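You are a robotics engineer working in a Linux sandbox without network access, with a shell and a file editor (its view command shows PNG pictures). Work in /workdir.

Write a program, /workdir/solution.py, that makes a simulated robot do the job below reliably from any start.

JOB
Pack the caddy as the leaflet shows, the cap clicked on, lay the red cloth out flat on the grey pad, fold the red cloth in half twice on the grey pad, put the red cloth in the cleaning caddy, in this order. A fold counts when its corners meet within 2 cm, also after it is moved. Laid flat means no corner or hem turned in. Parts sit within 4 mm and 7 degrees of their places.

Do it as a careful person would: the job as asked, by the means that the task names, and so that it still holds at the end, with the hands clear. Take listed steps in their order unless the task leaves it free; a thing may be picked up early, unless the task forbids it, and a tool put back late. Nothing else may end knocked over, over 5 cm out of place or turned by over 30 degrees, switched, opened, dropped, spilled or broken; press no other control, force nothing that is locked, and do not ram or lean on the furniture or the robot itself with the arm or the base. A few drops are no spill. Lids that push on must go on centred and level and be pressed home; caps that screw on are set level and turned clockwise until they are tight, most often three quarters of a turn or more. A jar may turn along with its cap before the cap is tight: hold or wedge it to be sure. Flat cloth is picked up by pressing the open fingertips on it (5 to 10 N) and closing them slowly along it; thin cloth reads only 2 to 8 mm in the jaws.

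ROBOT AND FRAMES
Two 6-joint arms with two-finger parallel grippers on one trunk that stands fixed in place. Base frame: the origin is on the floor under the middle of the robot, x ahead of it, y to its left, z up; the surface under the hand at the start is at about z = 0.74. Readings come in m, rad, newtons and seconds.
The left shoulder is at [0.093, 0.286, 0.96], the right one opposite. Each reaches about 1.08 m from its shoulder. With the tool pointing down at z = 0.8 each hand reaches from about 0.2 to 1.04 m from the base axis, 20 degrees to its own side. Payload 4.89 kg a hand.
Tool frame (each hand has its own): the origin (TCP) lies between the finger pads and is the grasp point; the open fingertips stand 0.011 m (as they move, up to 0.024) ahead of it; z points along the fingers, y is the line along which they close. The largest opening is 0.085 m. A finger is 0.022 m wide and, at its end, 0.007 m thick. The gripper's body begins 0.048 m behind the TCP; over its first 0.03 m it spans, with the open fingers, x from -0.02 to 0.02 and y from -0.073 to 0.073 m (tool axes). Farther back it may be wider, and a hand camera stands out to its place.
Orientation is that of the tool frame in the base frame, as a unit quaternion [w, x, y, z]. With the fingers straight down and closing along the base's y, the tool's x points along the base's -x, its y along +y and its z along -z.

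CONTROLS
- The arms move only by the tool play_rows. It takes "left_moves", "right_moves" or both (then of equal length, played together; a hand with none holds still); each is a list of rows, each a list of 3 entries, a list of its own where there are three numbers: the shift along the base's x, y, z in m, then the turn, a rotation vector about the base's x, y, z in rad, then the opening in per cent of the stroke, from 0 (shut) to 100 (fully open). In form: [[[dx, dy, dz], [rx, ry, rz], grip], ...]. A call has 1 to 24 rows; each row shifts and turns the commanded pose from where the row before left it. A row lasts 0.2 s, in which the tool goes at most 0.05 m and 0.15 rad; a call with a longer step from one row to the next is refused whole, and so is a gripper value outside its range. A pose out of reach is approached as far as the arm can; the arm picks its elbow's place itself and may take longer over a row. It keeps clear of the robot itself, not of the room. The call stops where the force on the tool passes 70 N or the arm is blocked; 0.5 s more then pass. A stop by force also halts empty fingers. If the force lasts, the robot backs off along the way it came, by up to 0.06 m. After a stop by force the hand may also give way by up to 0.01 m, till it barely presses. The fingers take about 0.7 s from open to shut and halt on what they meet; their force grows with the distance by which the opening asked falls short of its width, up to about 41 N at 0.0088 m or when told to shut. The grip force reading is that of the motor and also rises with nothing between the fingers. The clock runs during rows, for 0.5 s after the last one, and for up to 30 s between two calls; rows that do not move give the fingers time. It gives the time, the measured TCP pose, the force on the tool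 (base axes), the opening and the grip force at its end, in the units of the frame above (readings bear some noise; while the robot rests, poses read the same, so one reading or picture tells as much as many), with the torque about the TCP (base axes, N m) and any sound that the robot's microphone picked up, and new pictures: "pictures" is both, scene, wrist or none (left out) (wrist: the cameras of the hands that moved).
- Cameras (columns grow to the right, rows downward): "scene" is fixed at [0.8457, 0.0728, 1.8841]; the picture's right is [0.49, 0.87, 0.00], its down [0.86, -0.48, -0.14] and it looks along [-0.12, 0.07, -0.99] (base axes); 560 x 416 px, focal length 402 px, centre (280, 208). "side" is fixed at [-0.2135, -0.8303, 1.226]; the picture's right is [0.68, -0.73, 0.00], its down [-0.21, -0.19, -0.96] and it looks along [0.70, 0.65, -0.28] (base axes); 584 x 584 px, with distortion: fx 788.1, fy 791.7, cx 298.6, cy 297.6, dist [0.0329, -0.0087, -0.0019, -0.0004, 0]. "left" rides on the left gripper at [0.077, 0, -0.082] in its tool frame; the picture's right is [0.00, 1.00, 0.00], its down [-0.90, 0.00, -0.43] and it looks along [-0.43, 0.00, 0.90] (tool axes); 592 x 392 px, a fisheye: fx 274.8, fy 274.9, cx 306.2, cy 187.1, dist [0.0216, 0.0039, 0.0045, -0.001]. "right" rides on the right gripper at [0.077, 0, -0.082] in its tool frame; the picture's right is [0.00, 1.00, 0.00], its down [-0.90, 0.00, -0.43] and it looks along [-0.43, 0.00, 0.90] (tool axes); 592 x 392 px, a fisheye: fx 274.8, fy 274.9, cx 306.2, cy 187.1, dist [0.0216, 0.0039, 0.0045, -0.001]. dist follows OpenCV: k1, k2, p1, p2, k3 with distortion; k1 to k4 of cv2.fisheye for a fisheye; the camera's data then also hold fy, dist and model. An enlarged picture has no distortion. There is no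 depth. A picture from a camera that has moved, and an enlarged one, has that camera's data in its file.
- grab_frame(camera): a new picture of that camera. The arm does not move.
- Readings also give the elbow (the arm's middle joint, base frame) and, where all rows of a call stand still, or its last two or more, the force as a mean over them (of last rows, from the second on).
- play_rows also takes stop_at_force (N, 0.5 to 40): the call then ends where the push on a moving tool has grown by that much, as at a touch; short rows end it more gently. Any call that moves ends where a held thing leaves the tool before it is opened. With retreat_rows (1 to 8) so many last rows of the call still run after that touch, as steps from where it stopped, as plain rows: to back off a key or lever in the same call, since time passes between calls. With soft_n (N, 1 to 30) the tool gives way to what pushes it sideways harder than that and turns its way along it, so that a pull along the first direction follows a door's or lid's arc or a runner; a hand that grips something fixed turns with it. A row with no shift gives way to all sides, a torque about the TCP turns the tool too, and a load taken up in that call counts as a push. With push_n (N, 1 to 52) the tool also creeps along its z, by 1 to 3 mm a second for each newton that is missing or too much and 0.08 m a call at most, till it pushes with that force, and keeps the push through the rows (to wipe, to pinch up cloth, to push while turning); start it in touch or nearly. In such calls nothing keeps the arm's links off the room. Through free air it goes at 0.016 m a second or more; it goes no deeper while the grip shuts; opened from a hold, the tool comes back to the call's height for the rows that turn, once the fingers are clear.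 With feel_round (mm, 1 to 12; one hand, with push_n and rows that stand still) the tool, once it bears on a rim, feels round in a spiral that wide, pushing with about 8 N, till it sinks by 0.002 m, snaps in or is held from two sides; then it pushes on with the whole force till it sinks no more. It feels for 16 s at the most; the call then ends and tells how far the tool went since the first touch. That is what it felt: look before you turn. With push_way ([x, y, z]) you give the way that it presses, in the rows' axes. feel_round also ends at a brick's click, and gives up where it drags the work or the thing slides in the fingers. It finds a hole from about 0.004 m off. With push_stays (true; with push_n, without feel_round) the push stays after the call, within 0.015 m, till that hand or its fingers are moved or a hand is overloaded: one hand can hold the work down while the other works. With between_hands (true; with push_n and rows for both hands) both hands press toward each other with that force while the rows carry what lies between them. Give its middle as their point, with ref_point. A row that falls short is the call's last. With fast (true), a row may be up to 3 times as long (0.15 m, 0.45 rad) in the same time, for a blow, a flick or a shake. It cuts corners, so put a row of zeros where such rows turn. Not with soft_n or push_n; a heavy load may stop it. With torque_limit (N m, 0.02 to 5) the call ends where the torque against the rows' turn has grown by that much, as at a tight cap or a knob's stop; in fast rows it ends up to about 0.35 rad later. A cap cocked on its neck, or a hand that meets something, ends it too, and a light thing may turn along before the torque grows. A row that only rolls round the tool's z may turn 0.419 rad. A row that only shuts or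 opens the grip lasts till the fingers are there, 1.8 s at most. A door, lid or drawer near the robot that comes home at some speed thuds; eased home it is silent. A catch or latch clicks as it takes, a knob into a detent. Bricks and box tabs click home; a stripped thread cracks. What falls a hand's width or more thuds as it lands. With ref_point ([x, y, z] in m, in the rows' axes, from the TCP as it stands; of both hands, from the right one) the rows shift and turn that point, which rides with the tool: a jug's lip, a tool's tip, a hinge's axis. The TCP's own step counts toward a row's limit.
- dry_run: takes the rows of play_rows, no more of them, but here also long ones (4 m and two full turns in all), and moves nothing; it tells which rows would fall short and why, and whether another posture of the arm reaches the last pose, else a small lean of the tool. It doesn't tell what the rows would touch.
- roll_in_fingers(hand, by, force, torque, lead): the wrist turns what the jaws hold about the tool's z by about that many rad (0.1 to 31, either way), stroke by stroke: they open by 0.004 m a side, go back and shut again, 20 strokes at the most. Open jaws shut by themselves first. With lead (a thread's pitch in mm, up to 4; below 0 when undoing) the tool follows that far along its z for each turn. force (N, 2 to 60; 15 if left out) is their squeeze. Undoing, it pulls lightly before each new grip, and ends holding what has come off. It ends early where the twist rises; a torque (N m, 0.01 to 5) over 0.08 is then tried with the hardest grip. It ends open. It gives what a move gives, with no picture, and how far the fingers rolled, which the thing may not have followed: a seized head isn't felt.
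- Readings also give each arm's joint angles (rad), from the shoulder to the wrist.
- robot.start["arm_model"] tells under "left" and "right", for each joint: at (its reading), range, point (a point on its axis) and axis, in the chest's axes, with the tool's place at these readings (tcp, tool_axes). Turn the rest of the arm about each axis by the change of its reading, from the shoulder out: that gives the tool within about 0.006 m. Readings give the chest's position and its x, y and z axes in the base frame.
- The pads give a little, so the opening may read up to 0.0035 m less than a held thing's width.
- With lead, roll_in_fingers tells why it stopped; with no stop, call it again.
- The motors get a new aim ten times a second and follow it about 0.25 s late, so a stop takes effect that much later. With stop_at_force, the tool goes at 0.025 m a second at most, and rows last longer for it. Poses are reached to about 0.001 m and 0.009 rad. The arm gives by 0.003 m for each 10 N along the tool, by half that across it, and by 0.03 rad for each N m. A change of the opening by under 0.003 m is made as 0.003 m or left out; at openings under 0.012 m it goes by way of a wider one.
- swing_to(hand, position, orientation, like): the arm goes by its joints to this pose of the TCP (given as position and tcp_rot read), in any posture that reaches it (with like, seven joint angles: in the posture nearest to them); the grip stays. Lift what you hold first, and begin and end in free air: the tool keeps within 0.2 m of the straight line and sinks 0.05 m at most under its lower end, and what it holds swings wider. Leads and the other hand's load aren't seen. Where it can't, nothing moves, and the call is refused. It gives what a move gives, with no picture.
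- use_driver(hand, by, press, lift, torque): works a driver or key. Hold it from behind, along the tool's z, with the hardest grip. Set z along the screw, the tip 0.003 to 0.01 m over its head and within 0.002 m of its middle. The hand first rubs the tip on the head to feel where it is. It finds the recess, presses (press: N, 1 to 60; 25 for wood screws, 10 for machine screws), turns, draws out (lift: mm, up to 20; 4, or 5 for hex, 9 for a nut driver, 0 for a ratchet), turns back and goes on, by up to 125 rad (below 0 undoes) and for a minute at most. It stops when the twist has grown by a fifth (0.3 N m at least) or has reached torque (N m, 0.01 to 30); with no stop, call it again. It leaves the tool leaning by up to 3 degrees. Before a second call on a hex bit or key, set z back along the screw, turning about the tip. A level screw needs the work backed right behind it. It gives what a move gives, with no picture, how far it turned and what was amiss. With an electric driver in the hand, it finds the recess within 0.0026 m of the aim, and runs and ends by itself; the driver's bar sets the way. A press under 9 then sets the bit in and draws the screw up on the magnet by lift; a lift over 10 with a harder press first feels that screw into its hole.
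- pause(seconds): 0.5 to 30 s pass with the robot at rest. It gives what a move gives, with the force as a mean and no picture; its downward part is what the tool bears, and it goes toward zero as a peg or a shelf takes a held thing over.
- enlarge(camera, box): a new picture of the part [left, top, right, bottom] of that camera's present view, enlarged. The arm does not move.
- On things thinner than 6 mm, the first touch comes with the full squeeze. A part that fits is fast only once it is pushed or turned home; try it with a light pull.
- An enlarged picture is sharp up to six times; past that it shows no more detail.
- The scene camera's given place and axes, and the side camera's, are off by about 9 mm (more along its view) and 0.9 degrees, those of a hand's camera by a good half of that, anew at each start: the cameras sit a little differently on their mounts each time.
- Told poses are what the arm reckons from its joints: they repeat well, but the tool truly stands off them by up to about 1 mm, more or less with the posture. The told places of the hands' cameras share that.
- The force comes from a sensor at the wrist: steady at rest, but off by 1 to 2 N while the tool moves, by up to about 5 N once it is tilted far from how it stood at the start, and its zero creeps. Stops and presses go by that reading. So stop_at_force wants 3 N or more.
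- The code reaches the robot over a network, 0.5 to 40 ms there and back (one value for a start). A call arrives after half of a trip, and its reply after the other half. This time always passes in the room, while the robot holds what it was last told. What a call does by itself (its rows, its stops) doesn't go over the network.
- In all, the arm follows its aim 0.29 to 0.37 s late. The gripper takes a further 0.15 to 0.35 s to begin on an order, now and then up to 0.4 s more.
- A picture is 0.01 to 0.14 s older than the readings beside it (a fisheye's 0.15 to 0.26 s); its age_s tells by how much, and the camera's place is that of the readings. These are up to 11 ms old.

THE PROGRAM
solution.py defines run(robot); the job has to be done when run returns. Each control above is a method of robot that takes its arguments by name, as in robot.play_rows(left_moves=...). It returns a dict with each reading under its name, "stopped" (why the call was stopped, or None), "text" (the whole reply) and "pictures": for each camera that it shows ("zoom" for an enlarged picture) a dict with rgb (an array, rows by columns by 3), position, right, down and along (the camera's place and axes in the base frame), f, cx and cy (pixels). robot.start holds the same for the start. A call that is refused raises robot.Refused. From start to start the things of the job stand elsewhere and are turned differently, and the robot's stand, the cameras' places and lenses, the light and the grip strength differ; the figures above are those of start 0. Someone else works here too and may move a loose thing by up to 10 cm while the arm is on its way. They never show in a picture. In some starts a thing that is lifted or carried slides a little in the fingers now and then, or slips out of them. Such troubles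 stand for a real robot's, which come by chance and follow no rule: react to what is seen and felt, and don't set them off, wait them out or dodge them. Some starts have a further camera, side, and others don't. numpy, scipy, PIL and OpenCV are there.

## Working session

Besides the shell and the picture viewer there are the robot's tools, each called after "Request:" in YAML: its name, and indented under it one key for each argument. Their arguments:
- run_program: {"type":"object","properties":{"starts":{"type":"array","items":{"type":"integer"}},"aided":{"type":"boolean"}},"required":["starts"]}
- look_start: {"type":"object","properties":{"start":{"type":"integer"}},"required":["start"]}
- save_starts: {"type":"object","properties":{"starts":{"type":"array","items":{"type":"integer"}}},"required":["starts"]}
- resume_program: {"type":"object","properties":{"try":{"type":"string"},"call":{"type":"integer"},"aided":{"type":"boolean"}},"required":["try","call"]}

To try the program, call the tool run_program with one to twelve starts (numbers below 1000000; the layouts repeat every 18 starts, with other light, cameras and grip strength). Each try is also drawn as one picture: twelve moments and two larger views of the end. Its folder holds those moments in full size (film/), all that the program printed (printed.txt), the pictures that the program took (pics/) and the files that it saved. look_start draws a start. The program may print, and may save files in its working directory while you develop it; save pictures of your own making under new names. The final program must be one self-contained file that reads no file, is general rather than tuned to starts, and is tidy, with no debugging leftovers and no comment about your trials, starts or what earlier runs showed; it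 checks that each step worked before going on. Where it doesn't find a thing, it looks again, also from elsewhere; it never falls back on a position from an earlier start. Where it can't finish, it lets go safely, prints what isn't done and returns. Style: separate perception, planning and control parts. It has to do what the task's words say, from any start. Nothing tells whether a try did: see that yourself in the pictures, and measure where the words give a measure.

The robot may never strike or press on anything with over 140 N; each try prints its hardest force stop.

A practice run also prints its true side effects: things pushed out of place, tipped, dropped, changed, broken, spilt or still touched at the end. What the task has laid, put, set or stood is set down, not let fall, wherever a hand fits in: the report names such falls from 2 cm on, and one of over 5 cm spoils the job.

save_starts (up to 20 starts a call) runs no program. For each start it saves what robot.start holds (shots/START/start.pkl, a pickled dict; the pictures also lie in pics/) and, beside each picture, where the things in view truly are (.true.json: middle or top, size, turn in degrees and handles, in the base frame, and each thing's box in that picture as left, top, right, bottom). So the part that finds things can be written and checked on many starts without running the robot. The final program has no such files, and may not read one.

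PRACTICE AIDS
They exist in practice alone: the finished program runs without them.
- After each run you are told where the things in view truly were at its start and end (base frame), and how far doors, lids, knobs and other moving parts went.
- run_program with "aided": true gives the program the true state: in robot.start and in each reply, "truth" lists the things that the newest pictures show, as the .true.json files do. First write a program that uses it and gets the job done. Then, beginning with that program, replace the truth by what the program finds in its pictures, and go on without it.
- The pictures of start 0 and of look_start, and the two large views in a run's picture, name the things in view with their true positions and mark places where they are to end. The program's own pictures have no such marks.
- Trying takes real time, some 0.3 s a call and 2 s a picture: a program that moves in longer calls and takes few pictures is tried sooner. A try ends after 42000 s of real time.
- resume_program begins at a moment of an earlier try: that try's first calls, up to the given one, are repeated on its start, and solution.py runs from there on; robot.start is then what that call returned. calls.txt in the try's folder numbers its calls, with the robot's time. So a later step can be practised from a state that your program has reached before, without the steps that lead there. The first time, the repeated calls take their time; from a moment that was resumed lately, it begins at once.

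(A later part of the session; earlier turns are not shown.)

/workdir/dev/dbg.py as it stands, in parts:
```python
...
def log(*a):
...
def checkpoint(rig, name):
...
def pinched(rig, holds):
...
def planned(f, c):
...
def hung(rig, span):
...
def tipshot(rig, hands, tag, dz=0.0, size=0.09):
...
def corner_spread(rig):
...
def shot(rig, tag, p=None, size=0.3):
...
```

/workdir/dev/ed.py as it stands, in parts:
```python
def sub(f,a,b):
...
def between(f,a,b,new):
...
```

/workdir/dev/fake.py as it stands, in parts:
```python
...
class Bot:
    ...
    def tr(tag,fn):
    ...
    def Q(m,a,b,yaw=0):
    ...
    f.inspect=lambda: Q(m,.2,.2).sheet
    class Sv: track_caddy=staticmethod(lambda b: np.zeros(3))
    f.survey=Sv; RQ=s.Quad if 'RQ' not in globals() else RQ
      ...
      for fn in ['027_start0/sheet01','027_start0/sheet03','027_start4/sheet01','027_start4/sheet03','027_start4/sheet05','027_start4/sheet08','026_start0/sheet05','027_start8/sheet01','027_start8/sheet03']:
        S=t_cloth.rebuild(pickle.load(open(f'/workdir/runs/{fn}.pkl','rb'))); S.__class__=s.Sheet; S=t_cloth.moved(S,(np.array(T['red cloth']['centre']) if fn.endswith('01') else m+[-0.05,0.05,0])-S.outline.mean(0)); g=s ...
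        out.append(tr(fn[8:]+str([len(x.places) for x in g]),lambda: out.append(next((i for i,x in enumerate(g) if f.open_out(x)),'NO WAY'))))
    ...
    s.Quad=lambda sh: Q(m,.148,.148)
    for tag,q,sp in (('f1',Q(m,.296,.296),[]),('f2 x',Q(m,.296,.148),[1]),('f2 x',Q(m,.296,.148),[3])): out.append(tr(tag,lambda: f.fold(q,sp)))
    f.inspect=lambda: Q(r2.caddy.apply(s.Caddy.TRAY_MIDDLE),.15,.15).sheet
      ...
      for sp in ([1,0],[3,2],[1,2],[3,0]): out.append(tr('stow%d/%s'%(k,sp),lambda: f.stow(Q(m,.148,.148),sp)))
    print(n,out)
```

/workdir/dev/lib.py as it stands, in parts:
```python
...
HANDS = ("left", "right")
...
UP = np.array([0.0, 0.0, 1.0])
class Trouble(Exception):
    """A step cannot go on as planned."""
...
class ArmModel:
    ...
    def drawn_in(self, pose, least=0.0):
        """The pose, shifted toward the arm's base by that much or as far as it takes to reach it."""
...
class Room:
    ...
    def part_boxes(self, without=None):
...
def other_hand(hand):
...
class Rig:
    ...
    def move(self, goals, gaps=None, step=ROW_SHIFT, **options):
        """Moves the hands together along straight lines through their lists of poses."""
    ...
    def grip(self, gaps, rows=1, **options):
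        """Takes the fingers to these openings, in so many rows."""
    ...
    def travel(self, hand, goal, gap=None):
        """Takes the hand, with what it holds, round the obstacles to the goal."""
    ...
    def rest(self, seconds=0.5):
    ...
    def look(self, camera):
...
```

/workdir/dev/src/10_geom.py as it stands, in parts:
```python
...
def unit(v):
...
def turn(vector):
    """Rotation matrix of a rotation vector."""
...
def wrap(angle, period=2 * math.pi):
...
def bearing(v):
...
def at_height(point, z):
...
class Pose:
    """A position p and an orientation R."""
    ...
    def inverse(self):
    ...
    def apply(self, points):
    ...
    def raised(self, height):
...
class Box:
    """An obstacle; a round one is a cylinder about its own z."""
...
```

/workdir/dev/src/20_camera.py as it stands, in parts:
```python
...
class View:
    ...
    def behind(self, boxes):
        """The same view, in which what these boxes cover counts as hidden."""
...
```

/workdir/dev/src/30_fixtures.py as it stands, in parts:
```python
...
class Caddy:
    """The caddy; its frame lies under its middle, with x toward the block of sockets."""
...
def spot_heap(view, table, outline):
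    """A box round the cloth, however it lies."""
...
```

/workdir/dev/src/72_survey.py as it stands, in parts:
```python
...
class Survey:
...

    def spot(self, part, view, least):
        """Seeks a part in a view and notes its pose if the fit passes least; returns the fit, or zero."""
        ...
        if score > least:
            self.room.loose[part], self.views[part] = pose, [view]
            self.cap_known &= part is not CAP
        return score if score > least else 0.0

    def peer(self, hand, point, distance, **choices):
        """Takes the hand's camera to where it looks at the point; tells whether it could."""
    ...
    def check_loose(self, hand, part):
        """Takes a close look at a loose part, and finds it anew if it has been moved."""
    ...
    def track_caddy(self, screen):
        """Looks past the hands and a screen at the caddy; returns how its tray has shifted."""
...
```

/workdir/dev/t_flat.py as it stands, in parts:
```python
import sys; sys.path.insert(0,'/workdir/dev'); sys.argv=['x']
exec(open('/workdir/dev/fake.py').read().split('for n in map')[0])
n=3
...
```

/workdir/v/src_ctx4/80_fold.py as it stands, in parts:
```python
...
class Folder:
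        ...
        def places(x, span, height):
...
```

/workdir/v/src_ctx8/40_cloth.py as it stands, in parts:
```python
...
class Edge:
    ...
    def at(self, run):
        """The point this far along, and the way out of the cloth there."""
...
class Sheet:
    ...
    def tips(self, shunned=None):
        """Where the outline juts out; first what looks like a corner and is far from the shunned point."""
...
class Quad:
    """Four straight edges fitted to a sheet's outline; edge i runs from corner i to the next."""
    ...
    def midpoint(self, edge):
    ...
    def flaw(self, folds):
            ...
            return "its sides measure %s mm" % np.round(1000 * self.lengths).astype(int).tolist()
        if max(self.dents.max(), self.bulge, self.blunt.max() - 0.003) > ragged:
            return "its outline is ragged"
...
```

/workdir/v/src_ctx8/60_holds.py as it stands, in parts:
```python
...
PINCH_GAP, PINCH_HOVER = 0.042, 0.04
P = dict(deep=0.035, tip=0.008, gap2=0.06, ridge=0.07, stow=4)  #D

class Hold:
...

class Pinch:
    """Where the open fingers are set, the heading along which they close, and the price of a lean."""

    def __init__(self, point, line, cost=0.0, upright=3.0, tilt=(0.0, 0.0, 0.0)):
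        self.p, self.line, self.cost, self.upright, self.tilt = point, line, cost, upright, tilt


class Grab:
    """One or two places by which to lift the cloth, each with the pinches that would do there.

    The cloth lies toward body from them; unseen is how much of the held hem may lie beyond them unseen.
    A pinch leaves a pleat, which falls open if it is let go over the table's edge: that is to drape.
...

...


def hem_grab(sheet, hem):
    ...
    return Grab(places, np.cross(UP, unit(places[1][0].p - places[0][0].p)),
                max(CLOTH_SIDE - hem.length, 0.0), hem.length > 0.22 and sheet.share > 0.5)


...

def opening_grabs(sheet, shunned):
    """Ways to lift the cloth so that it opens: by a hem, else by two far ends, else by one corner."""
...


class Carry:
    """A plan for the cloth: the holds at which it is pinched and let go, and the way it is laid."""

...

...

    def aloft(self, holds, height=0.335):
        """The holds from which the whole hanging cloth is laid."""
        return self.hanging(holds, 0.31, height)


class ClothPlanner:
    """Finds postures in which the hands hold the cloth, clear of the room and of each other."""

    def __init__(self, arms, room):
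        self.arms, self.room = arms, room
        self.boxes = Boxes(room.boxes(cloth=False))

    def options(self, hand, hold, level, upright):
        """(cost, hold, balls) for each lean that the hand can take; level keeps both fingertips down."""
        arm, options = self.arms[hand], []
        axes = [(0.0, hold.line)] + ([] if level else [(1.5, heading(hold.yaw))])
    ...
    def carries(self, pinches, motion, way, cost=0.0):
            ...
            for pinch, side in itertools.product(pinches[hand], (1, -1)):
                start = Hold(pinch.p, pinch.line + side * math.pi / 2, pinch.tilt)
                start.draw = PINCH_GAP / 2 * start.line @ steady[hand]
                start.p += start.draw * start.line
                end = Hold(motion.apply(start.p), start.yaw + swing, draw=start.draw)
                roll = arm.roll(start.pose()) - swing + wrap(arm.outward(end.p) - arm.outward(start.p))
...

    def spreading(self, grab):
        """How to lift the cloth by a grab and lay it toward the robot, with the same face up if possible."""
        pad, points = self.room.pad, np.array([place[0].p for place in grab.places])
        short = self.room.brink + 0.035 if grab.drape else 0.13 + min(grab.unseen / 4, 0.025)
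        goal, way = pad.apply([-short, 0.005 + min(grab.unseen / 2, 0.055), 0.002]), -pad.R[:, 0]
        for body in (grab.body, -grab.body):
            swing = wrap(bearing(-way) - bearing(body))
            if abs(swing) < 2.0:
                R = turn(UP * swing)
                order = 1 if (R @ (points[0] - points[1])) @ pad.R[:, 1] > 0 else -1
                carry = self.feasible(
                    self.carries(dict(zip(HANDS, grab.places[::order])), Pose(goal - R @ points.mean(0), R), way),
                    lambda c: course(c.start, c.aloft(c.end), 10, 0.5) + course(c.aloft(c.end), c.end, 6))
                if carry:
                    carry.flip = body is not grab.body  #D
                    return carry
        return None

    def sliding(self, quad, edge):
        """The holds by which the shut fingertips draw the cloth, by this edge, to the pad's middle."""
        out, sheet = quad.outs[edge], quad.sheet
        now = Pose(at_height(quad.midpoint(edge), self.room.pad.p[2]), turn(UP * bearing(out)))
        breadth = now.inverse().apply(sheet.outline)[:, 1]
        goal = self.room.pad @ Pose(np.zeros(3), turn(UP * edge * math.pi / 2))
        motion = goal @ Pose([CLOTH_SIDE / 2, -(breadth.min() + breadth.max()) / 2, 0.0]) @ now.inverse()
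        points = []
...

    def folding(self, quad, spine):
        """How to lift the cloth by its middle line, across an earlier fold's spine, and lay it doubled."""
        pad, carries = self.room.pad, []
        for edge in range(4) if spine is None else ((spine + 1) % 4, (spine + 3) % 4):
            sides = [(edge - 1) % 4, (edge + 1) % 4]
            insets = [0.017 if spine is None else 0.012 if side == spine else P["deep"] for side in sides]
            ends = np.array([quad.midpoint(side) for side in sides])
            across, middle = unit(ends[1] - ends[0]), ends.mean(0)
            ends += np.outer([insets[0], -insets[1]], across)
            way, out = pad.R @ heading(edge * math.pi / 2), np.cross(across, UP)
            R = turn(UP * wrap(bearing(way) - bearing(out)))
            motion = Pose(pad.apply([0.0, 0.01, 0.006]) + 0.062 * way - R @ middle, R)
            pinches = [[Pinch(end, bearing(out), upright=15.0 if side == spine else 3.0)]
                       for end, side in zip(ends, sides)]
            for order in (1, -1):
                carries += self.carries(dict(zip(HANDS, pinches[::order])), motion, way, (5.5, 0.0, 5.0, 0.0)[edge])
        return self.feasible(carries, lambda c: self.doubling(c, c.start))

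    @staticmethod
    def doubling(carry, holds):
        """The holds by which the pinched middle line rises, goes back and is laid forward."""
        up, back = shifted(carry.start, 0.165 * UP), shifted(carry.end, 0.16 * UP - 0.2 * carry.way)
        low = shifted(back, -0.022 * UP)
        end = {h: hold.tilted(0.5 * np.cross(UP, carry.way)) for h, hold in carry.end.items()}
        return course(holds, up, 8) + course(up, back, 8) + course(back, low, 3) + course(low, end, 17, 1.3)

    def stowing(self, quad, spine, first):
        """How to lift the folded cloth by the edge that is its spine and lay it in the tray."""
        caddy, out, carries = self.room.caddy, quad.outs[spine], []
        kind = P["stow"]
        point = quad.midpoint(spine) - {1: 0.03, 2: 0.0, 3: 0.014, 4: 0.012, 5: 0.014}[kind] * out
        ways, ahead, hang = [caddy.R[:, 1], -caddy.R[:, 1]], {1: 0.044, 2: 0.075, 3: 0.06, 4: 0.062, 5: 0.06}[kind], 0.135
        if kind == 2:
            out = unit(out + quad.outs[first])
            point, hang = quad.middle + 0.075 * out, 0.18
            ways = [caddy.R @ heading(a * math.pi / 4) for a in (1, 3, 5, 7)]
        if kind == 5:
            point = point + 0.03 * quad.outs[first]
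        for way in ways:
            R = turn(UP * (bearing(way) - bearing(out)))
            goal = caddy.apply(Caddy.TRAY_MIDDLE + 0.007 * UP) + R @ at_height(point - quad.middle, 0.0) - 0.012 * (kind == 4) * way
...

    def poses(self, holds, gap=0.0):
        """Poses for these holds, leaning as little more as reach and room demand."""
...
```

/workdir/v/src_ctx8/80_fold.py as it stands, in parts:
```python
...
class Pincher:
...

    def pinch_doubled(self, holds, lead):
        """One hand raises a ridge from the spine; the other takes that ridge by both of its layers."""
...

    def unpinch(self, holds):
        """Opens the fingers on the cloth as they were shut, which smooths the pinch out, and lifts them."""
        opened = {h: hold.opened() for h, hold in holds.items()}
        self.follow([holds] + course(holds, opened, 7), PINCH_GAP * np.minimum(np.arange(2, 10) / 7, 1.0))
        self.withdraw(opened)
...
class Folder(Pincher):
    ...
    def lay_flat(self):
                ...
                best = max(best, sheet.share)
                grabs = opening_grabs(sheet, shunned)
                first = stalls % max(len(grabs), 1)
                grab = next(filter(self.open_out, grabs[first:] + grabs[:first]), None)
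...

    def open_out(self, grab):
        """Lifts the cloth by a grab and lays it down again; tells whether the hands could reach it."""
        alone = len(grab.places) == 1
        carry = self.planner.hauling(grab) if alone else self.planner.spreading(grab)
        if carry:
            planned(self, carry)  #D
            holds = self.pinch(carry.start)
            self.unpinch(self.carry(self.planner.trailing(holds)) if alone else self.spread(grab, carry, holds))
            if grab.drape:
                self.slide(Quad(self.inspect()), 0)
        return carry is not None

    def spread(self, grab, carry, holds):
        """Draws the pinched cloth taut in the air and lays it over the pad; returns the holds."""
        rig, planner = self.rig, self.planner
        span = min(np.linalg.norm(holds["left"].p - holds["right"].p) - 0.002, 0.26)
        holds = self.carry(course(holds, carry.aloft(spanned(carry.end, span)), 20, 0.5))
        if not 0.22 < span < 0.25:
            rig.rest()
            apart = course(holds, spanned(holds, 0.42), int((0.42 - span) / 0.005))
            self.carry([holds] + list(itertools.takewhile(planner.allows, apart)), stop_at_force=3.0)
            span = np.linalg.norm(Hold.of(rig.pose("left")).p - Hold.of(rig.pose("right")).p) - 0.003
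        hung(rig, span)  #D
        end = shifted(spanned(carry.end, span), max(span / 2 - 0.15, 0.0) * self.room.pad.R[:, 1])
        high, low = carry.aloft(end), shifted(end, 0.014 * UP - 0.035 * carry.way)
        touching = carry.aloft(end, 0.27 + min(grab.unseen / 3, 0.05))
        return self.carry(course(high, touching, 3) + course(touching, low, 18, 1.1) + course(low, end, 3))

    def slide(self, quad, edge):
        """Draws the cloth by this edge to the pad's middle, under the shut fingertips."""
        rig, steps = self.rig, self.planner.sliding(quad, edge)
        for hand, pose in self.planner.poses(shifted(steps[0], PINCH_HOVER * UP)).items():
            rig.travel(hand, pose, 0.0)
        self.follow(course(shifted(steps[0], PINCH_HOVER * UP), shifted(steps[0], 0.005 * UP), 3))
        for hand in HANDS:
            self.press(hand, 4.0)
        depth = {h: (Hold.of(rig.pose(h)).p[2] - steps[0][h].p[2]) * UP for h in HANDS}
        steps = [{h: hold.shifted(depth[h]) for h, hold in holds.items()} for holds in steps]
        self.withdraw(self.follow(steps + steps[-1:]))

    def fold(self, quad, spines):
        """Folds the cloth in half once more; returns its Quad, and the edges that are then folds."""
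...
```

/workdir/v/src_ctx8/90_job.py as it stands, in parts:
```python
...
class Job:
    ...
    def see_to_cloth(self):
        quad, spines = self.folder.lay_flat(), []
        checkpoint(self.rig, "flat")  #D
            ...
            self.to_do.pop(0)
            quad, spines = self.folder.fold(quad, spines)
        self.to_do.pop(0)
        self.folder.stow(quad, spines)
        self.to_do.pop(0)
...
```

```bash
cd /workdir/dev; cat > /tmp/p2.py <<'EOF'
from ed import *
sub('72_survey.py','''                room.loose[part], self.views[part] = pose, [view]
        for y, x in''','''                room.loose[part], self.views[part] = pose, [view]
                if self.peer("right", pose.p, 0.24, leans=np.arange(0.2, 0.9, 0.1)):
                    self.check_loose("right", part)
        for y, x in''')
sub('72_survey.py','''    def spot(self, part, view, least):''','''    def cloth_middle(self):
        """The middle of what the scene camera sees of the cloth past the hands; None if it sees none."""
        room = self.room
        heap = spot_heap(self.rig.look("scene").behind(room.part_boxes()), room.table, room.outline)
        return heap and heap.pose.p

    def spot(self, part, view, least):''')
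sub('40_cloth.py','self.blunt.max() - 0.003','self.blunt.max() - 0.001')
F='60_holds.py'
sub(F,'P = dict(deep=0.035, tip=0.008, gap2=0.06, ridge=0.07, stow=4)  #D','P = dict(deep=0.025, tip=0.016, gap2=0.06, ridge=0.07, slope=0.42, comb=1, rel1=(0.045, -0.003), rel2=(0.04, 0.012), stow="x", ends=0)  #D')
between(F,'class Pinch:','class Grab:','''class Pinch:
    """Where the open fingers are set, the heading along which they close, and the price of a lean.

    The hand keeps the tilt lean all the way; it has the tilt slope only while it takes hold.
    """

    def __init__(self, point, line, cost=0.0, upright=3.0, lean=np.zeros(3), slope=np.zeros(3)):
        self.p, self.line, self.cost, self.upright, self.lean, self.slope = point, line, cost, upright, lean, slope


''')
sub(F,'hem.length > 0.22 and sheet.share > 0.5)','hem.length > 0.22 and sheet.share > 0.45)')
between(F,'def opening_grabs','class Carry:','''def opening_grabs(sheet, quad, shunned):
    """Ways to lift the cloth so that it opens: by a hem, else by its two ends, else by one corner.

    Of cloth that is all but flat, and so has a quad, the hems at its bluntest corners come first.
    """
    hems = sheet.hems()
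    if quad:
        hems.sort(key=lambda hem: -np.square(quad.blunt) @ (cdist(quad.corners, hem.line).min(1) < 0.09))
    long = [hem for hem in hems if hem.merit > 0.08 and hem.length > 0.16]
    short = [hem_grab(sheet, hem) for hem in hems if hem not in long and hem.merit > 0.055 and hem.length > 0.12]
    ends = [tip_grab(sheet, sheet.ends())] if sheet.share < 0.7 else []
    grabs = [hem_grab(sheet, hem) for hem in long] + (ends + short if P["ends"] else short + ends)
    return list(filter(None, grabs + [tip_grab(sheet, [tip]) for tip in sheet.tips(shunned)[:2]]))


''')
between(F,'    def aloft(self, holds','class ClothPlanner','''    def aloft(self, holds, height=0.335):
        """The holds from which the whole hanging cloth is laid."""
        return self.hanging(holds, 0.31, height)

    def level(self):
        """The holds at the start, tilted only as they are at the end."""
        return {h: Hold(hold.p, hold.yaw, self.end[h].tilt @ turn(UP * (self.end[h].yaw - hold.yaw)), hold.draw)
                for h, hold in self.start.items()}

    def leaning(self, holds, angle):
        """The holds with the wrists ahead of the fingertips by this angle."""
        return {h: hold.tilted(angle * np.cross(UP, self.way)) for h, hold in holds.items()}


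''')
sub(F,'''pinch.line + side * math.pi / 2, pinch.tilt)''','''pinch.line + side * math.pi / 2, pinch.lean + pinch.slope)''')
sub(F,'''start.yaw + swing, draw=start.draw)''','''start.yaw + swing, motion.R @ pinch.lean, start.draw)''')
between(F,'    def spreading','    def sliding','''    def spreading(self, grab):
        """How to lift the cloth by a grab and lay it toward the robot, with the same face up if possible."""
        pad, points = self.room.pad, np.array([place[0].p for place in grab.places])
        goal = pad.apply([-0.13 - min(grab.unseen / 4, 0.025), 0.005 + min(grab.unseen / 2, 0.055), 0.002])
        way = -pad.R[:, 0]
        for body in (grab.body, -grab.body):
            swing = wrap(bearing(-way) - bearing(body))
            if abs(swing) < 2.0:
                R = turn(UP * swing)
                order = 1 if (R @ (points[0] - points[1])) @ pad.R[:, 1] > 0 else -1
                carry = self.feasible(
                    self.carries(dict(zip(HANDS, grab.places[::order])), Pose(goal - R @ points.mean(0), R), way),
                    lambda c: course(c.start, c.aloft(c.end), 10, 0.5) + course(c.aloft(c.end), c.end, 6)
                    + [self.beyond_brink(c.end, 0.035)])
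                if carry:
                    carry.flip = body is not grab.body  #D
                    return carry
        return None

    def beyond_brink(self, holds, distance):
        """The holds, shifted toward the robot till they are this far past the table's edge."""
        pad = self.room.pad
        return shifted(holds, -(pad.inverse().apply(middle_of(holds))[0] + self.room.brink + distance) * pad.R[:, 0])

''')
between(F,'    def folding','    def poses','''    def folding(self, quad, spine):
        """How to lift the cloth by its middle line, across an earlier fold's spine, and lay it doubled."""
        pad, carries = self.room.pad, []
        comb = spine is not None or P["comb"]
        way = pad.R[:, 0] if comb else -pad.R[:, 1]
        goal = pad.apply([0.02, 0.01, 0.006] if comb else [0.0, -0.045, 0.006])
        for edge in range(4) if spine is None else ((spine + 1) % 4, (spine + 3) % 4):
            sides = [(edge - 1) % 4, (edge + 1) % 4]
            ends = np.array([quad.midpoint(side) for side in sides])
            middle, out, pinches = ends.mean(0), np.cross(unit(ends[1] - ends[0]), UP), []
            for end, side in zip(ends, sides):
                away = unit(end - middle)
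                inset, lean, slope = ((0.017, 0.0, 0.0) if spine is None else (0.012, 0.14, 0.0) if side == spine
                                      else (P["deep"], 0.14, P["slope"]))
                pinches.append([Pinch(end - inset * away, bearing(out), 0.0, 3.0 if spine is None else 15.0,
                                      lean * np.cross(UP, away), slope * np.cross(UP, away))])
            swing = wrap(bearing(way) - bearing(out))
            if abs(swing) < 2.0:
                R = turn(UP * swing)
                for order in (1, -1):
                    carries += self.carries(dict(zip(HANDS, pinches[::order])), Pose(goal - R @ middle, R), way, abs(swing))
        return self.feasible(carries, lambda c: self.doubling(c, c.level()))

    def doubling(self, carry, holds):
        """The holds by which the pinched middle line rises, goes back and draws its flaps over the table's edge."""
        up, end = shifted(carry.level(), 0.165 * UP), carry.leaning(carry.end, 0.5)
        if carry.way[0] < 0.5:
            back = shifted(carry.end, 0.16 * UP - 0.36 * carry.way)
            low, mid = shifted(back, -0.022 * UP), shifted(back, -0.06 * UP + 0.18 * carry.way)
            return course(holds, up, 8) + course(up, back, 14) + course(back, low, 3) + course(low, mid, 12) + course(mid, end, 14, 1.2)
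        back = shifted(self.beyond_brink(carry.end, 0.06), 0.16 * UP)
        low = shifted(back, -0.125 * UP)
        over = carry.leaning(shifted(low, 0.14 * carry.way - 0.012 * UP), 0.5)
        return (course(holds, up, 8) + course(up, back, 14) + course(back, low, 7)
                + course(low, over, 10) + course(over, end, 9))

    def stowing(self, quad, spine):
        """How to lift the folded cloth by the edge that is its spine and lay it in the tray."""
        caddy, out, carries = self.room.caddy, quad.outs[spine], []
        pinch = Pinch(quad.midpoint(spine) - 0.012 * out, bearing(out), slope=0.08 * np.cross(UP, out))
        for cost, way, goal in ((P["stow"] != "x", [1.0, 0.0, 0.0], [0.008, 0.0, 0.014]),
                                (P["stow"] == "x", [0.0, -1.0, 0.0], [-0.031, -0.05, 0.014])):
            R = turn(UP * (bearing(caddy.R @ way) - bearing(out)))
            carries += self.carries({"right": [pinch]}, Pose(caddy.apply(goal) - R @ pinch.p, R), caddy.R @ way, 10 * cost)
        return self.feasible(carries, lambda c: self.ferrying(c, c.start) + self.bedding(c, self.ferrying(c, c.start)[-1]))

    def before_tray(self, carry):
        """The holds at which the folded cloth hangs against the outside of the caddy's wall."""
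        if carry.way[0] > 0.5:
            return shifted(self.beyond_brink(carry.hanging(carry.end, 0.0, 0.0), 0.05), 0.055 * UP)
        return carry.hanging(carry.end, 0.207, 0.125)

    def ferrying(self, carry, holds):
        """The holds by which the folded cloth rises and goes over to the caddy."""
        up = shifted(holds, 0.155 * UP)
        over = {h: hold.at(at_height(hold.p, up[h].p[2] + 0.015)) for h, hold in self.before_tray(carry).items()}
        return course(holds, up, 9) + course(up, over, 15)

    def bedding(self, carry, holds):
        """The holds by which the hanging folded cloth is drawn over the caddy's wall into the tray."""
        low = self.before_tray(carry)
        inside = carry.hanging(carry.end, 0.09, 0.05 if carry.way[0] > 0.5 else 0.07)
        end = carry.end if carry.way[0] > 0.5 else carry.leaning(carry.end, 0.25)
        return course(holds, low, 7) + course(low, inside, 11) + course(inside, end, 9)

''')
F='80_fold.py'
between(F,'    def pinch_doubled','    def unpinch','''    def pinch_doubled(self, carry, lead):
        """One hand raises a ridge from the spine; the other takes that ridge by both of its layers."""
        rig, holds, second = self.rig, carry.start, other_hand(lead)
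        way = inward(holds)[lead]
        nip = holds[second].shifted(P["tip"] * UP).pose()
        rig.travel(second, rig.arms[second].drawn_in(nip.shifted(0.05 * UP + 0.04 * way)), P["gap2"])
        self.pinch({lead: holds[lead]}, TWO_LAYERS)
        rig.move({lead: holds[lead].shifted(P["ridge"] * UP + 0.012 * way).pose()}, step=0.008)
        rig.move({second: [nip.raised(0.04), nip]}, step=0.01)
        tipshot(rig, [second], "open", 0, 0.14)  #D
        rig.grip({second: 0.0})
        pinched(rig, holds)  #D
        level = self.follow([shifted(carry.level(), P["ridge"] * UP)], step=0.008)
        pinched(rig, holds)  #D
        if min(map(rig.gap, holds)) < TWO_LAYERS - 0.0003:
            raise Trouble("the fingers did not catch both layers")
        return level

''')
sub(F,'''    def unpinch(self, holds):
        """Opens the fingers on the cloth as they were shut, which smooths the pinch out, and lifts them."""
        opened = {h: hold.opened() for h, hold in holds.items()}
        self.follow([holds] + course(holds, opened, 7), PINCH_GAP * np.minimum(np.arange(2, 10) / 7, 1.0))''','''    def unpinch(self, holds, gap=PINCH_GAP):
        """Opens the fingers on the cloth as they were shut, which smooths the pinch out, and lifts them."""
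        opened = {h: hold.toward(hold.opened(), gap / PINCH_GAP) for h, hold in holds.items()}
        self.follow([holds] + course(holds, opened, 7), np.maximum(gap * np.minimum(np.arange(2, 10) / 7, 1.0), 0.012))''')
sub(F,'''                grabs = opening_grabs(sheet, shunned)
                first = stalls % max(len(grabs), 1)''','''                grabs = opening_grabs(sheet, quad, shunned)
                first = (stalls if not quad else 0 if stalls % 2 == 0 else (stalls + 1) // 2 % 4) % max(len(grabs), 1)''')
between(F,'    def open_out','    def slide','''    def open_out(self, grab):
        """Lifts the cloth by a grab and lays it down again; tells whether the hands could reach it."""
        alone = len(grab.places) == 1
        carry = self.planner.hauling(grab) if alone else self.planner.spreading(grab)
        if carry:
            planned(self, carry)  #D
            holds = self.pinch(carry.start)
            if alone:
                self.unpinch(self.carry(self.planner.trailing(holds)))
            else:
                self.lay_out(grab, carry, self.stretch(carry, holds))
        return carry is not None

    def stretch(self, carry, holds):
        """Takes the pinched cloth aloft and draws it taut; returns how far apart the hands then are."""
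        rig = self.rig
        span = min(np.linalg.norm(holds["left"].p - holds["right"].p) - 0.002, 0.26)
        holds = self.carry(course(holds, carry.aloft(spanned(carry.end, span)), 20, 0.5))
        if not 0.22 < span < 0.25:
            rig.rest()
            apart = course(holds, spanned(holds, 0.42), int((0.42 - span) / 0.005))
            self.carry([holds] + list(itertools.takewhile(self.planner.allows, apart)), stop_at_force=3.0)
            span = np.linalg.norm(Hold.of(rig.pose("left")).p - Hold.of(rig.pose("right")).p) - 0.003
        hung(rig, span)  #D
        return span

    def lay_out(self, grab, carry, span):
        """Trails the hanging cloth over the pad and lets it go, if it is long enough past the table's edge."""
        end = shifted(spanned(carry.end, span), max(span / 2 - 0.15, 0.0) * self.room.pad.R[:, 1])
        hang = 0.252 + min(grab.unseen / 3, 0.06)
        high, touching, trailing = carry.aloft(end), carry.aloft(end, hang), carry.hanging(end, 0.2, hang - 0.035)
        low = self.carry(course(high, touching, 4) + course(touching, trailing, 7)
                         + course(trailing, shifted(end, 0.012 * UP), 13))
        middle = self.survey.cloth_middle() if grab.drape else None
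        log("  extent", middle is not None and round((middle_of(low) - middle) @ carry.way, 3))  #D
        if middle is not None and (middle_of(low) - middle) @ carry.way > 0.105:
            self.unpinch(self.carry(course(low, self.planner.beyond_brink(end, 0.035), 7)))
            self.slide(Quad(self.inspect()), 0)
        else:
            self.unpinch(self.carry(course(low, end, 2)))

''')
between(F,'    def fold(self',None,'''    def fold(self, quad, spine=None):
        """Folds the cloth in half, across the spine of an earlier fold; returns its Quad and its new spine."""
        carry = self.planner.folding(quad, spine)
        if carry is None:
            raise Trouble("the hands cannot reach the cloth's middle line")
        planned(self, carry)  #D
        if spine is None:
            holds = self.pinch(carry.start)
        else:
            holds = self.pinch_doubled(carry, max(HANDS, key=lambda h: carry.start[h].p @ quad.outs[spine]))
        steps = self.planner.doubling(carry, holds)
        for n, tag in ((22, "up"), (14, "comb")): self.carry(steps[:n]); shot(self.rig, tag, middle_of(steps[n - 1]) - 0.05 * UP); steps = steps[n:]  #D
        holds = self.carry(steps)
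        shot(self.rig, "down", middle_of(holds) - 0.05 * carry.way)  #D
        self.rig.grip(dict.fromkeys(holds, 0.022))
        ahead, rise = P["rel1" if spine is None else "rel2"]
        past = shifted(holds, ahead * carry.way + rise * UP)
        self.withdraw(self.follow(course(holds, past, 6), [0.022] * 6))
        edge = round(bearing(carry.way) / (math.pi / 2)) % 4
        quad = Quad(self.inspect())
        flaw = quad.flaw([edge] if spine is None else [0, 1])
        log("FOLD", 1 + (spine is not None), flaw, corner_spread(self.rig)); checkpoint(self.rig, "fold%d" % (1 + (spine is not None)))  #D
        if quad.sheet.share < (0.55 if spine is None else 0.3): return quad, edge  #D
        if flaw:
            raise Trouble("the fold is not neat: " + flaw)
        return quad, edge

    def stow(self, quad, spine):
        """Lays the folded cloth in the caddy's tray."""
        carry = self.planner.stowing(quad, spine)
        if carry is None:
            raise Trouble("the hand cannot take the folded cloth to the tray")
        planned(self, carry)  #D
        holds = self.carry(self.planner.ferrying(carry, self.pinch(carry.start, TWO_LAYERS)))
        shot(self.rig, "ferry", self.rig.pose("right").p - 0.08 * UP)  #D
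        hanging = Box(Pose(holds["right"].p - 0.08 * UP), (0.2, 0.2, 0.18), is_round=True)
        carry.end = shifted(carry.end, self.survey.track_caddy(hanging))
        self.planner = ClothPlanner(self.rig.arms, self.room)
        holds = self.carry(self.planner.bedding(carry, holds))
        shot(self.rig, "down", self.room.caddy.apply(Caddy.TRAY_MIDDLE))  #D
        self.unpinch(holds, 0.024 if carry.way[0] > 0.5 else PINCH_GAP)
        sheet = self.inspect()
        shot(self.rig, "stowed", self.room.caddy.apply(Caddy.TRAY_MIDDLE))  #D
        log("STOWED", corner_spread(self.rig))  #D
        if np.abs(self.room.caddy.inverse().apply(sheet.outline) - Caddy.TRAY_MIDDLE)[:, :2].max() > 0.12:
            raise Trouble("the cloth does not lie inside the tray")
''')
F='90_job.py'
sub(F,'quad, spines = self.folder.lay_flat(), []','quad, spine = self.folder.lay_flat(), None')
sub(F,'quad, spines = self.folder.fold(quad, spines)','quad, spine = self.folder.fold(quad, spine)')
sub(F,'self.folder.stow(quad, spines)','self.folder.stow(quad, spine)')
F='/workdir/dev/fake.py'
sub(F,'s.opening_grabs(S,None)','s.opening_grabs(S,None,None)')
sub(F,'class Sv: track_caddy=staticmethod(lambda b: np.zeros(3))','class Sv: track_caddy=staticmethod(lambda b: np.zeros(3)); cloth_middle=staticmethod(lambda: m)')
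between(F,"    for tag,q,sp in","    print(n,out)",'''    for comb in (1,0):
        s.P['comb']=comb; out.append(tr('f1/%d'%comb,lambda: f.fold(Q(m,.296,.296))))
    out.append(tr('f2 turn',lambda: f.fold(Q(m+[-0.035,0,0],.148,.296),0))); out.append(tr('f2 straight',lambda: f.fold(Q(m,.296,.148),3)))
    f.inspect=lambda: Q(r2.caddy.apply(s.Caddy.TRAY_MIDDLE),.15,.15).sheet
    for k in 'xy':
      s.P['stow']=k; out.append(tr('stow'+k,lambda: f.stow(Q(m+[-0.035,0,0],.148,.148),0)))
''')
EOF
PYTHONPATH=. python3 /tmp/p2.py && python3 build.py dbg.py v_.py && time python3 fake.py 0 5 11 1 4 7 && grep PLAN /tmp/fk/log.txt | cut -c1-230
```

```text
3029 lines
0 ['f1/1 40', 'f1/0 47', 'f2 turn 48', 'f2 straight 45', 'stowx 30', 'stowy 29']
5 f1/1 TROUBLE the hands have no room to carry the cloth [('fold', 'self.withdraw(self.follow(course(holds, past, 6), '), ('follow', 'path = self.planner.path(steps, 0.0 if gaps is Non'), ('path', 'poses = [self.poses(holds, gap) for holds, gap in ')]
5 f1/0 TROUBLE the hands cannot reach the cloth's middle line [('fold', 'raise Trouble("the hands cannot reach the cloth\'s ')]
5 ['f1/1 41', 'f1/0 0', 'f2 turn 48', 'f2 straight 45', 'stowx 30', 'stowy 29']
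11 ['f1/1 40', 'f1/0 41', 'f2 turn 48', 'f2 straight 45', 'stowx 30', 'stowy 29']
1 ['f1/1 40', 'f1/0 42', 'f2 turn 49', 'f2 straight 45', 'stowx 29', 'stowy 28']
4 ['f1/1 40', 'f1/0 47', 'f2 turn 48', 'f2 straight 45', 'stowx 30', 'stowy 29']
7 ['f1/1 40', 'f1/0 47', 'f2 turn 48', 'f2 straight 45', 'stowx 30', 'stowy 29']
  PLAN cost 0.0 way [1. 0. 0.]  l [0.78  0.156 0.746] yaw 1.57 lean 0.00 draw -0 -> [0.8   0.156 0.75 ] swing 0.00 lean 0.00 r [ 0.78  -0.106  0.746] yaw -1.57 lean 0.00 draw 0 -> [ 0.8   -0.106  0.75 ] swing 0.00 lean 0.00
  PLAN cost 0.3 way [-0. -1. -0.]  l [0.911 0.025 0.746] yaw 0.00 lean 0.18 draw -0 -> [ 0.911 -0.03   0.75 ] swing 0.00 lean 0.27 r [0.649 0.025 0.746] yaw -3.14 lean 0.00 draw 0 -> [ 0.649 -0.03   0.75 ] swing 0.00 lean 0.09
  PLAN cost 1.6 way [1. 0. 0.]  l [0.696 0.025 0.746] yaw 0.00 lean 0.56 draw 0 -> [0.8   0.074 0.75 ] swing -1.57 lean 0.14 r [0.807 0.025 0.746] yaw 3.14 lean 0.14 draw 0 -> [ 0.8   -0.037  0.75 ] swing -1.57 lean 0.14
  PLAN cost 0.0 way [1. 0. 0.]  l [0.78  0.074 0.746] yaw -1.57 lean 0.56 draw 0 -> [0.8   0.074 0.75 ] swing 0.00 lean 0.14 r [ 0.78  -0.037  0.746] yaw 1.57 lean 0.14 draw 0 -> [ 0.8   -0.037  0.75 ] swing 0.00 lean 0.14
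  PLAN cost 0.2 way [1. 0. 0.]  r [0.786 0.025 0.746] yaw 1.57 lean 0.08 draw 21 -> [ 0.757 -0.295  0.754] swing 0.00 lean 0.00
  PLAN cost 0.0 way [ 0. -1.  0.]  r [0.786 0.025 0.746] yaw 1.57 lean 0.08 draw 21 -> [ 0.739 -0.324  0.754] swing -1.57 lean 0.00
  PLAN cost 0.0 way [1. 0. 0.]  l [0.83  0.056 0.746] yaw 1.57 lean 0.00 draw -0 -> [0.85  0.056 0.75 ] swing 0.00 lean 0.00 r [ 0.83  -0.206  0.746] yaw 1.57 lean 0.00 draw 0 -> [ 0.85  -0.206  0.75 ] swing 0.00 lean 0.00
  PLAN cost 1.6 way [1. 0. 0.]  l [ 0.746 -0.075  0.746] yaw 0.00 lean 0.56 draw 0 -> [ 0.85  -0.026  0.75 ] swing -1.57 lean 0.14 r [ 0.857 -0.075  0.746] yaw 3.14 lean 0.14 draw 0 -> [ 0.85  -0.137  0.75 ] swing -1.57 lean 0.14
  PLAN cost 0.0 way [1. 0. 0.]  l [ 0.83  -0.026  0.746] yaw -1.57 lean 0.56 draw 0 -> [ 0.85  -0.026  0.75 ] swing 0.00 lean 0.14 r [ 0.83  -0.137  0.746] yaw 1.57 lean 0.14 draw 0 -> [ 0.85  -0.137  0.75 ] swing 0.00 lean 0.14
  PLAN cost 0.2 way [1. 0. 0.]  r [ 0.836 -0.075  0.746] yaw 1.57 lean 0.08 draw 21 -> [ 0.807 -0.395  0.754] swing 0.00 lean 0.00
  PLAN cost 0.0 way [ 0. -1.  0.]  r [ 0.836 -0.075  0.746] yaw 1.57 lean 0.08 draw 21 -> [ 0.789 -0.424  0.754] swing -1.57 lean 0.00
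  PLAN cost 0.0 way [1. 0. 0.]  l [0.78  0.206 0.746] yaw 1.57 lean 0.00 draw -0 -> [0.8   0.206 0.75 ] swing 0.00 lean 0.00 r [ 0.78  -0.056  0.746] yaw -1.57 lean 0.00 draw 0 -> [ 0.8   -0.056  0.75 ] swing 0.00 lean 0.00
  PLAN cost 0.1 way [-0. -1. -0.]  l [0.911 0.075 0.746] yaw 0.00 lean 0.09 draw -0 -> [0.911 0.02  0.75 ] swing 0.00 lean 0.18 r [0.649 0.075 0.746] yaw 0.00 lean 0.00 draw 0 -> [0.649 0.02  0.75 ] swing 0.00 lean 0.00
  PLAN cost 1.6 way [1. 0. 0.]  l [0.807 0.075 0.746] yaw -3.14 lean 0.14 draw -0 -> [0.8   0.137 0.75 ] swing 1.57 lean 0.14 r [0.696 0.075 0.746] yaw 0.00 lean 0.56 draw 0 -> [0.8   0.026 0.75 ] swing 1.57 lean 0.14
  PLAN cost 0.0 way [1. 0. 0.]  l [0.78  0.124 0.746] yaw -1.57 lean 0.56 draw 0 -> [0.8   0.124 0.75 ] swing 0.00 lean 0.14 r [0.78  0.013 0.746] yaw 1.57 lean 0.14 draw 0 -> [0.8   0.013 0.75 ] swing 0.00 lean 0.14
  PLAN cost 0.2 way [1. 0. 0.]  r [0.786 0.075 0.746] yaw -1.57 lean 0.12 draw -21 -> [ 0.757 -0.245  0.754] swing 0.00 lean 0.00
  PLAN cost 0.0 way [ 0. -1.  0.]  r [0.786 0.075 0.746] yaw 1.57 lean 0.12 draw 21 -> [ 0.739 -0.274  0.754] swing -1.57 lean 0.00
  PLAN cost 0.0 way [1. 0. 0.]  l [0.78  0.006 0.746] yaw 1.57 lean 0.00 draw -0 -> [0.8   0.006 0.75 ] swing 0.00 lean 0.00 r [ 0.78  -0.256  0.746] yaw -1.57 lean 0.00 draw 0 -> [ 0.8   -0.256  0.75 ] swing 0.00 lean 0.00
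  PLAN cost 0.0 way [-0. -1. -0.]  l [ 0.649 -0.125  0.746] yaw 0.00 lean 0.00 draw 0 -> [ 0.649 -0.18   0.75 ] swing 0.00 lean 0.00 r [ 0.911 -0.125  0.746] yaw 0.00 lean 0.00 draw -0 -> [ 0.911 -0.18   0.75 ] swing 0.00 lean 0.0
  PLAN cost 1.6 way [1. 0. 0.]  l [ 0.696 -0.125  0.746] yaw 0.00 lean 0.56 draw 0 -> [ 0.8   -0.076  0.75 ] swing -1.57 lean 0.14 r [ 0.807 -0.125  0.746] yaw 3.14 lean 0.14 draw 0 -> [ 0.8   -0.187  0.75 ] swing -1.57 lean 0.14
  PLAN cost 0.0 way [1. 0. 0.]  l [ 0.78  -0.076  0.746] yaw -1.57 lean 0.56 draw 0 -> [ 0.8   -0.076  0.75 ] swing 0.00 lean 0.14 r [ 0.78  -0.187  0.746] yaw 1.57 lean 0.14 draw 0 -> [ 0.8   -0.187  0.75 ] swing 0.00 lean 0.14
  PLAN cost 0.2 way [1. 0. 0.]  r [ 0.786 -0.125  0.746] yaw 1.57 lean 0.08 draw 21 -> [ 0.757 -0.445  0.754] swing 0.00 lean 0.00
  PLAN cost 0.0 way [ 0. -1.  0.]  r [ 0.786 -0.125  0.746] yaw 1.57 lean 0.08 draw 21 -> [ 0.739 -0.474  0.754] swing -1.57 lean 0.00
  PLAN cost 0.0 way [1. 0. 0.]  l [0.78  0.156 0.746] yaw 1.57 lean 0.00 draw -0 -> [0.8   0.156 0.75 ] swing 0.00 lean 0.00 r [ 0.78  -0.106  0.746] yaw -1.57 lean 0.00 draw 0 -> [ 0.8   -0.106  0.75 ] swing 0.00 lean 0.00
  PLAN cost 0.3 way [-0. -1. -0.]  l [0.911 0.025 0.746] yaw 0.00 lean 0.18 draw -0 -> [ 0.911 -0.03   0.75 ] swing 0.00 lean 0.27 r [0.649 0.025 0.746] yaw -3.14 lean 0.00 draw 0 -> [ 0.649 -0.03   0.75 ] swing 0.00 lean 0.09
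  PLAN cost 1.6 way [1. 0. 0.]  l [0.696 0.025 0.746] yaw 0.00 lean 0.56 draw 0 -> [0.8   0.074 0.75 ] swing -1.57 lean 0.14 r [0.807 0.025 0.746] yaw 3.14 lean 0.14 draw 0 -> [ 0.8   -0.037  0.75 ] swing -1.57 lean 0.14
  PLAN cost 0.0 way [1. 0. 0.]  l [0.78  0.074 0.746] yaw -1.57 lean 0.56 draw 0 -> [0.8   0.074 0.75 ] swing 0.00 lean 0.14 r [ 0.78  -0.037  0.746] yaw 1.57 lean 0.14 draw 0 -> [ 0.8   -0.037  0.75 ] swing 0.00 lean 0.14
  PLAN cost 0.2 way [1. 0. 0.]  r [0.786 0.025 0.746] yaw 1.57 lean 0.08 draw 21 -> [ 0.757 -0.295  0.754] swing 0.00 lean 0.00
  PLAN cost 0.0 way [ 0. -1.  0.]  r [0.786 0.025 0.746] yaw 1.57 lean 0.08 draw 21 -> [ 0.739 -0.324  0.754] swing -1.57 lean 0.00
  PLAN cost 0.0 way [1. 0. 0.]  l [0.78  0.156 0.746] yaw 1.57 lean 0.00 draw -0 -> [0.8   0.156 0.75 ] swing 0.00 lean 0.00 r [ 0.78  -0.106  0.746] yaw -1.57 lean 0.00 draw 0 -> [ 0.8   -0.106  0.75 ] swing 0.00 lean 0.00
  PLAN cost 0.3 way [-0. -1. -0.]  l [0.911 0.025 0.746] yaw 0.00 lean 0.18 draw -0 -> [ 0.911 -0.03   0.75 ] swing 0.00 lean 0.27 r [0.649 0.025 0.746] yaw -3.14 lean 0.00 draw 0 -> [ 0.649 -0.03   0.75 ] swing 0.00 lean 0.09
  PLAN cost 1.6 way [1. 0. 0.]  l [0.696 0.025 0.746] yaw 0.00 lean 0.56 draw 0 -> [0.8   0.074 0.75 ] swing -1.57 lean 0.14 r [0.807 0.025 0.746] yaw 3.14 lean 0.14 draw 0 -> [ 0.8   -0.037  0.75 ] swing -1.57 lean 0.14
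  PLAN cost 0.0 way [1. 0. 0.]  l [0.78  0.074 0.746] yaw -1.57 lean 0.56 draw 0 -> [0.8   0.074 0.75 ] swing 0.00 lean 0.14 r [ 0.78  -0.037  0.746] yaw 1.57 lean 0.14 draw 0 -> [ 0.8   -0.037  0.75 ] swing 0.00 lean 0.14
  PLAN cost 0.2 way [1. 0. 0.]  r [0.786 0.025 0.746] yaw 1.57 lean 0.08 draw 21 -> [ 0.757 -0.295  0.754] swing 0.00 lean 0.00
  PLAN cost 0.0 way [ 0. -1.  0.]  r [0.786 0.025 0.746] yaw 1.57 lean 0.08 draw 21 -> [ 0.739 -0.324  0.754] swing -1.57 lean 0.00
real	0m14.840s
user	0m14.852s
sys	0m0.160s
```

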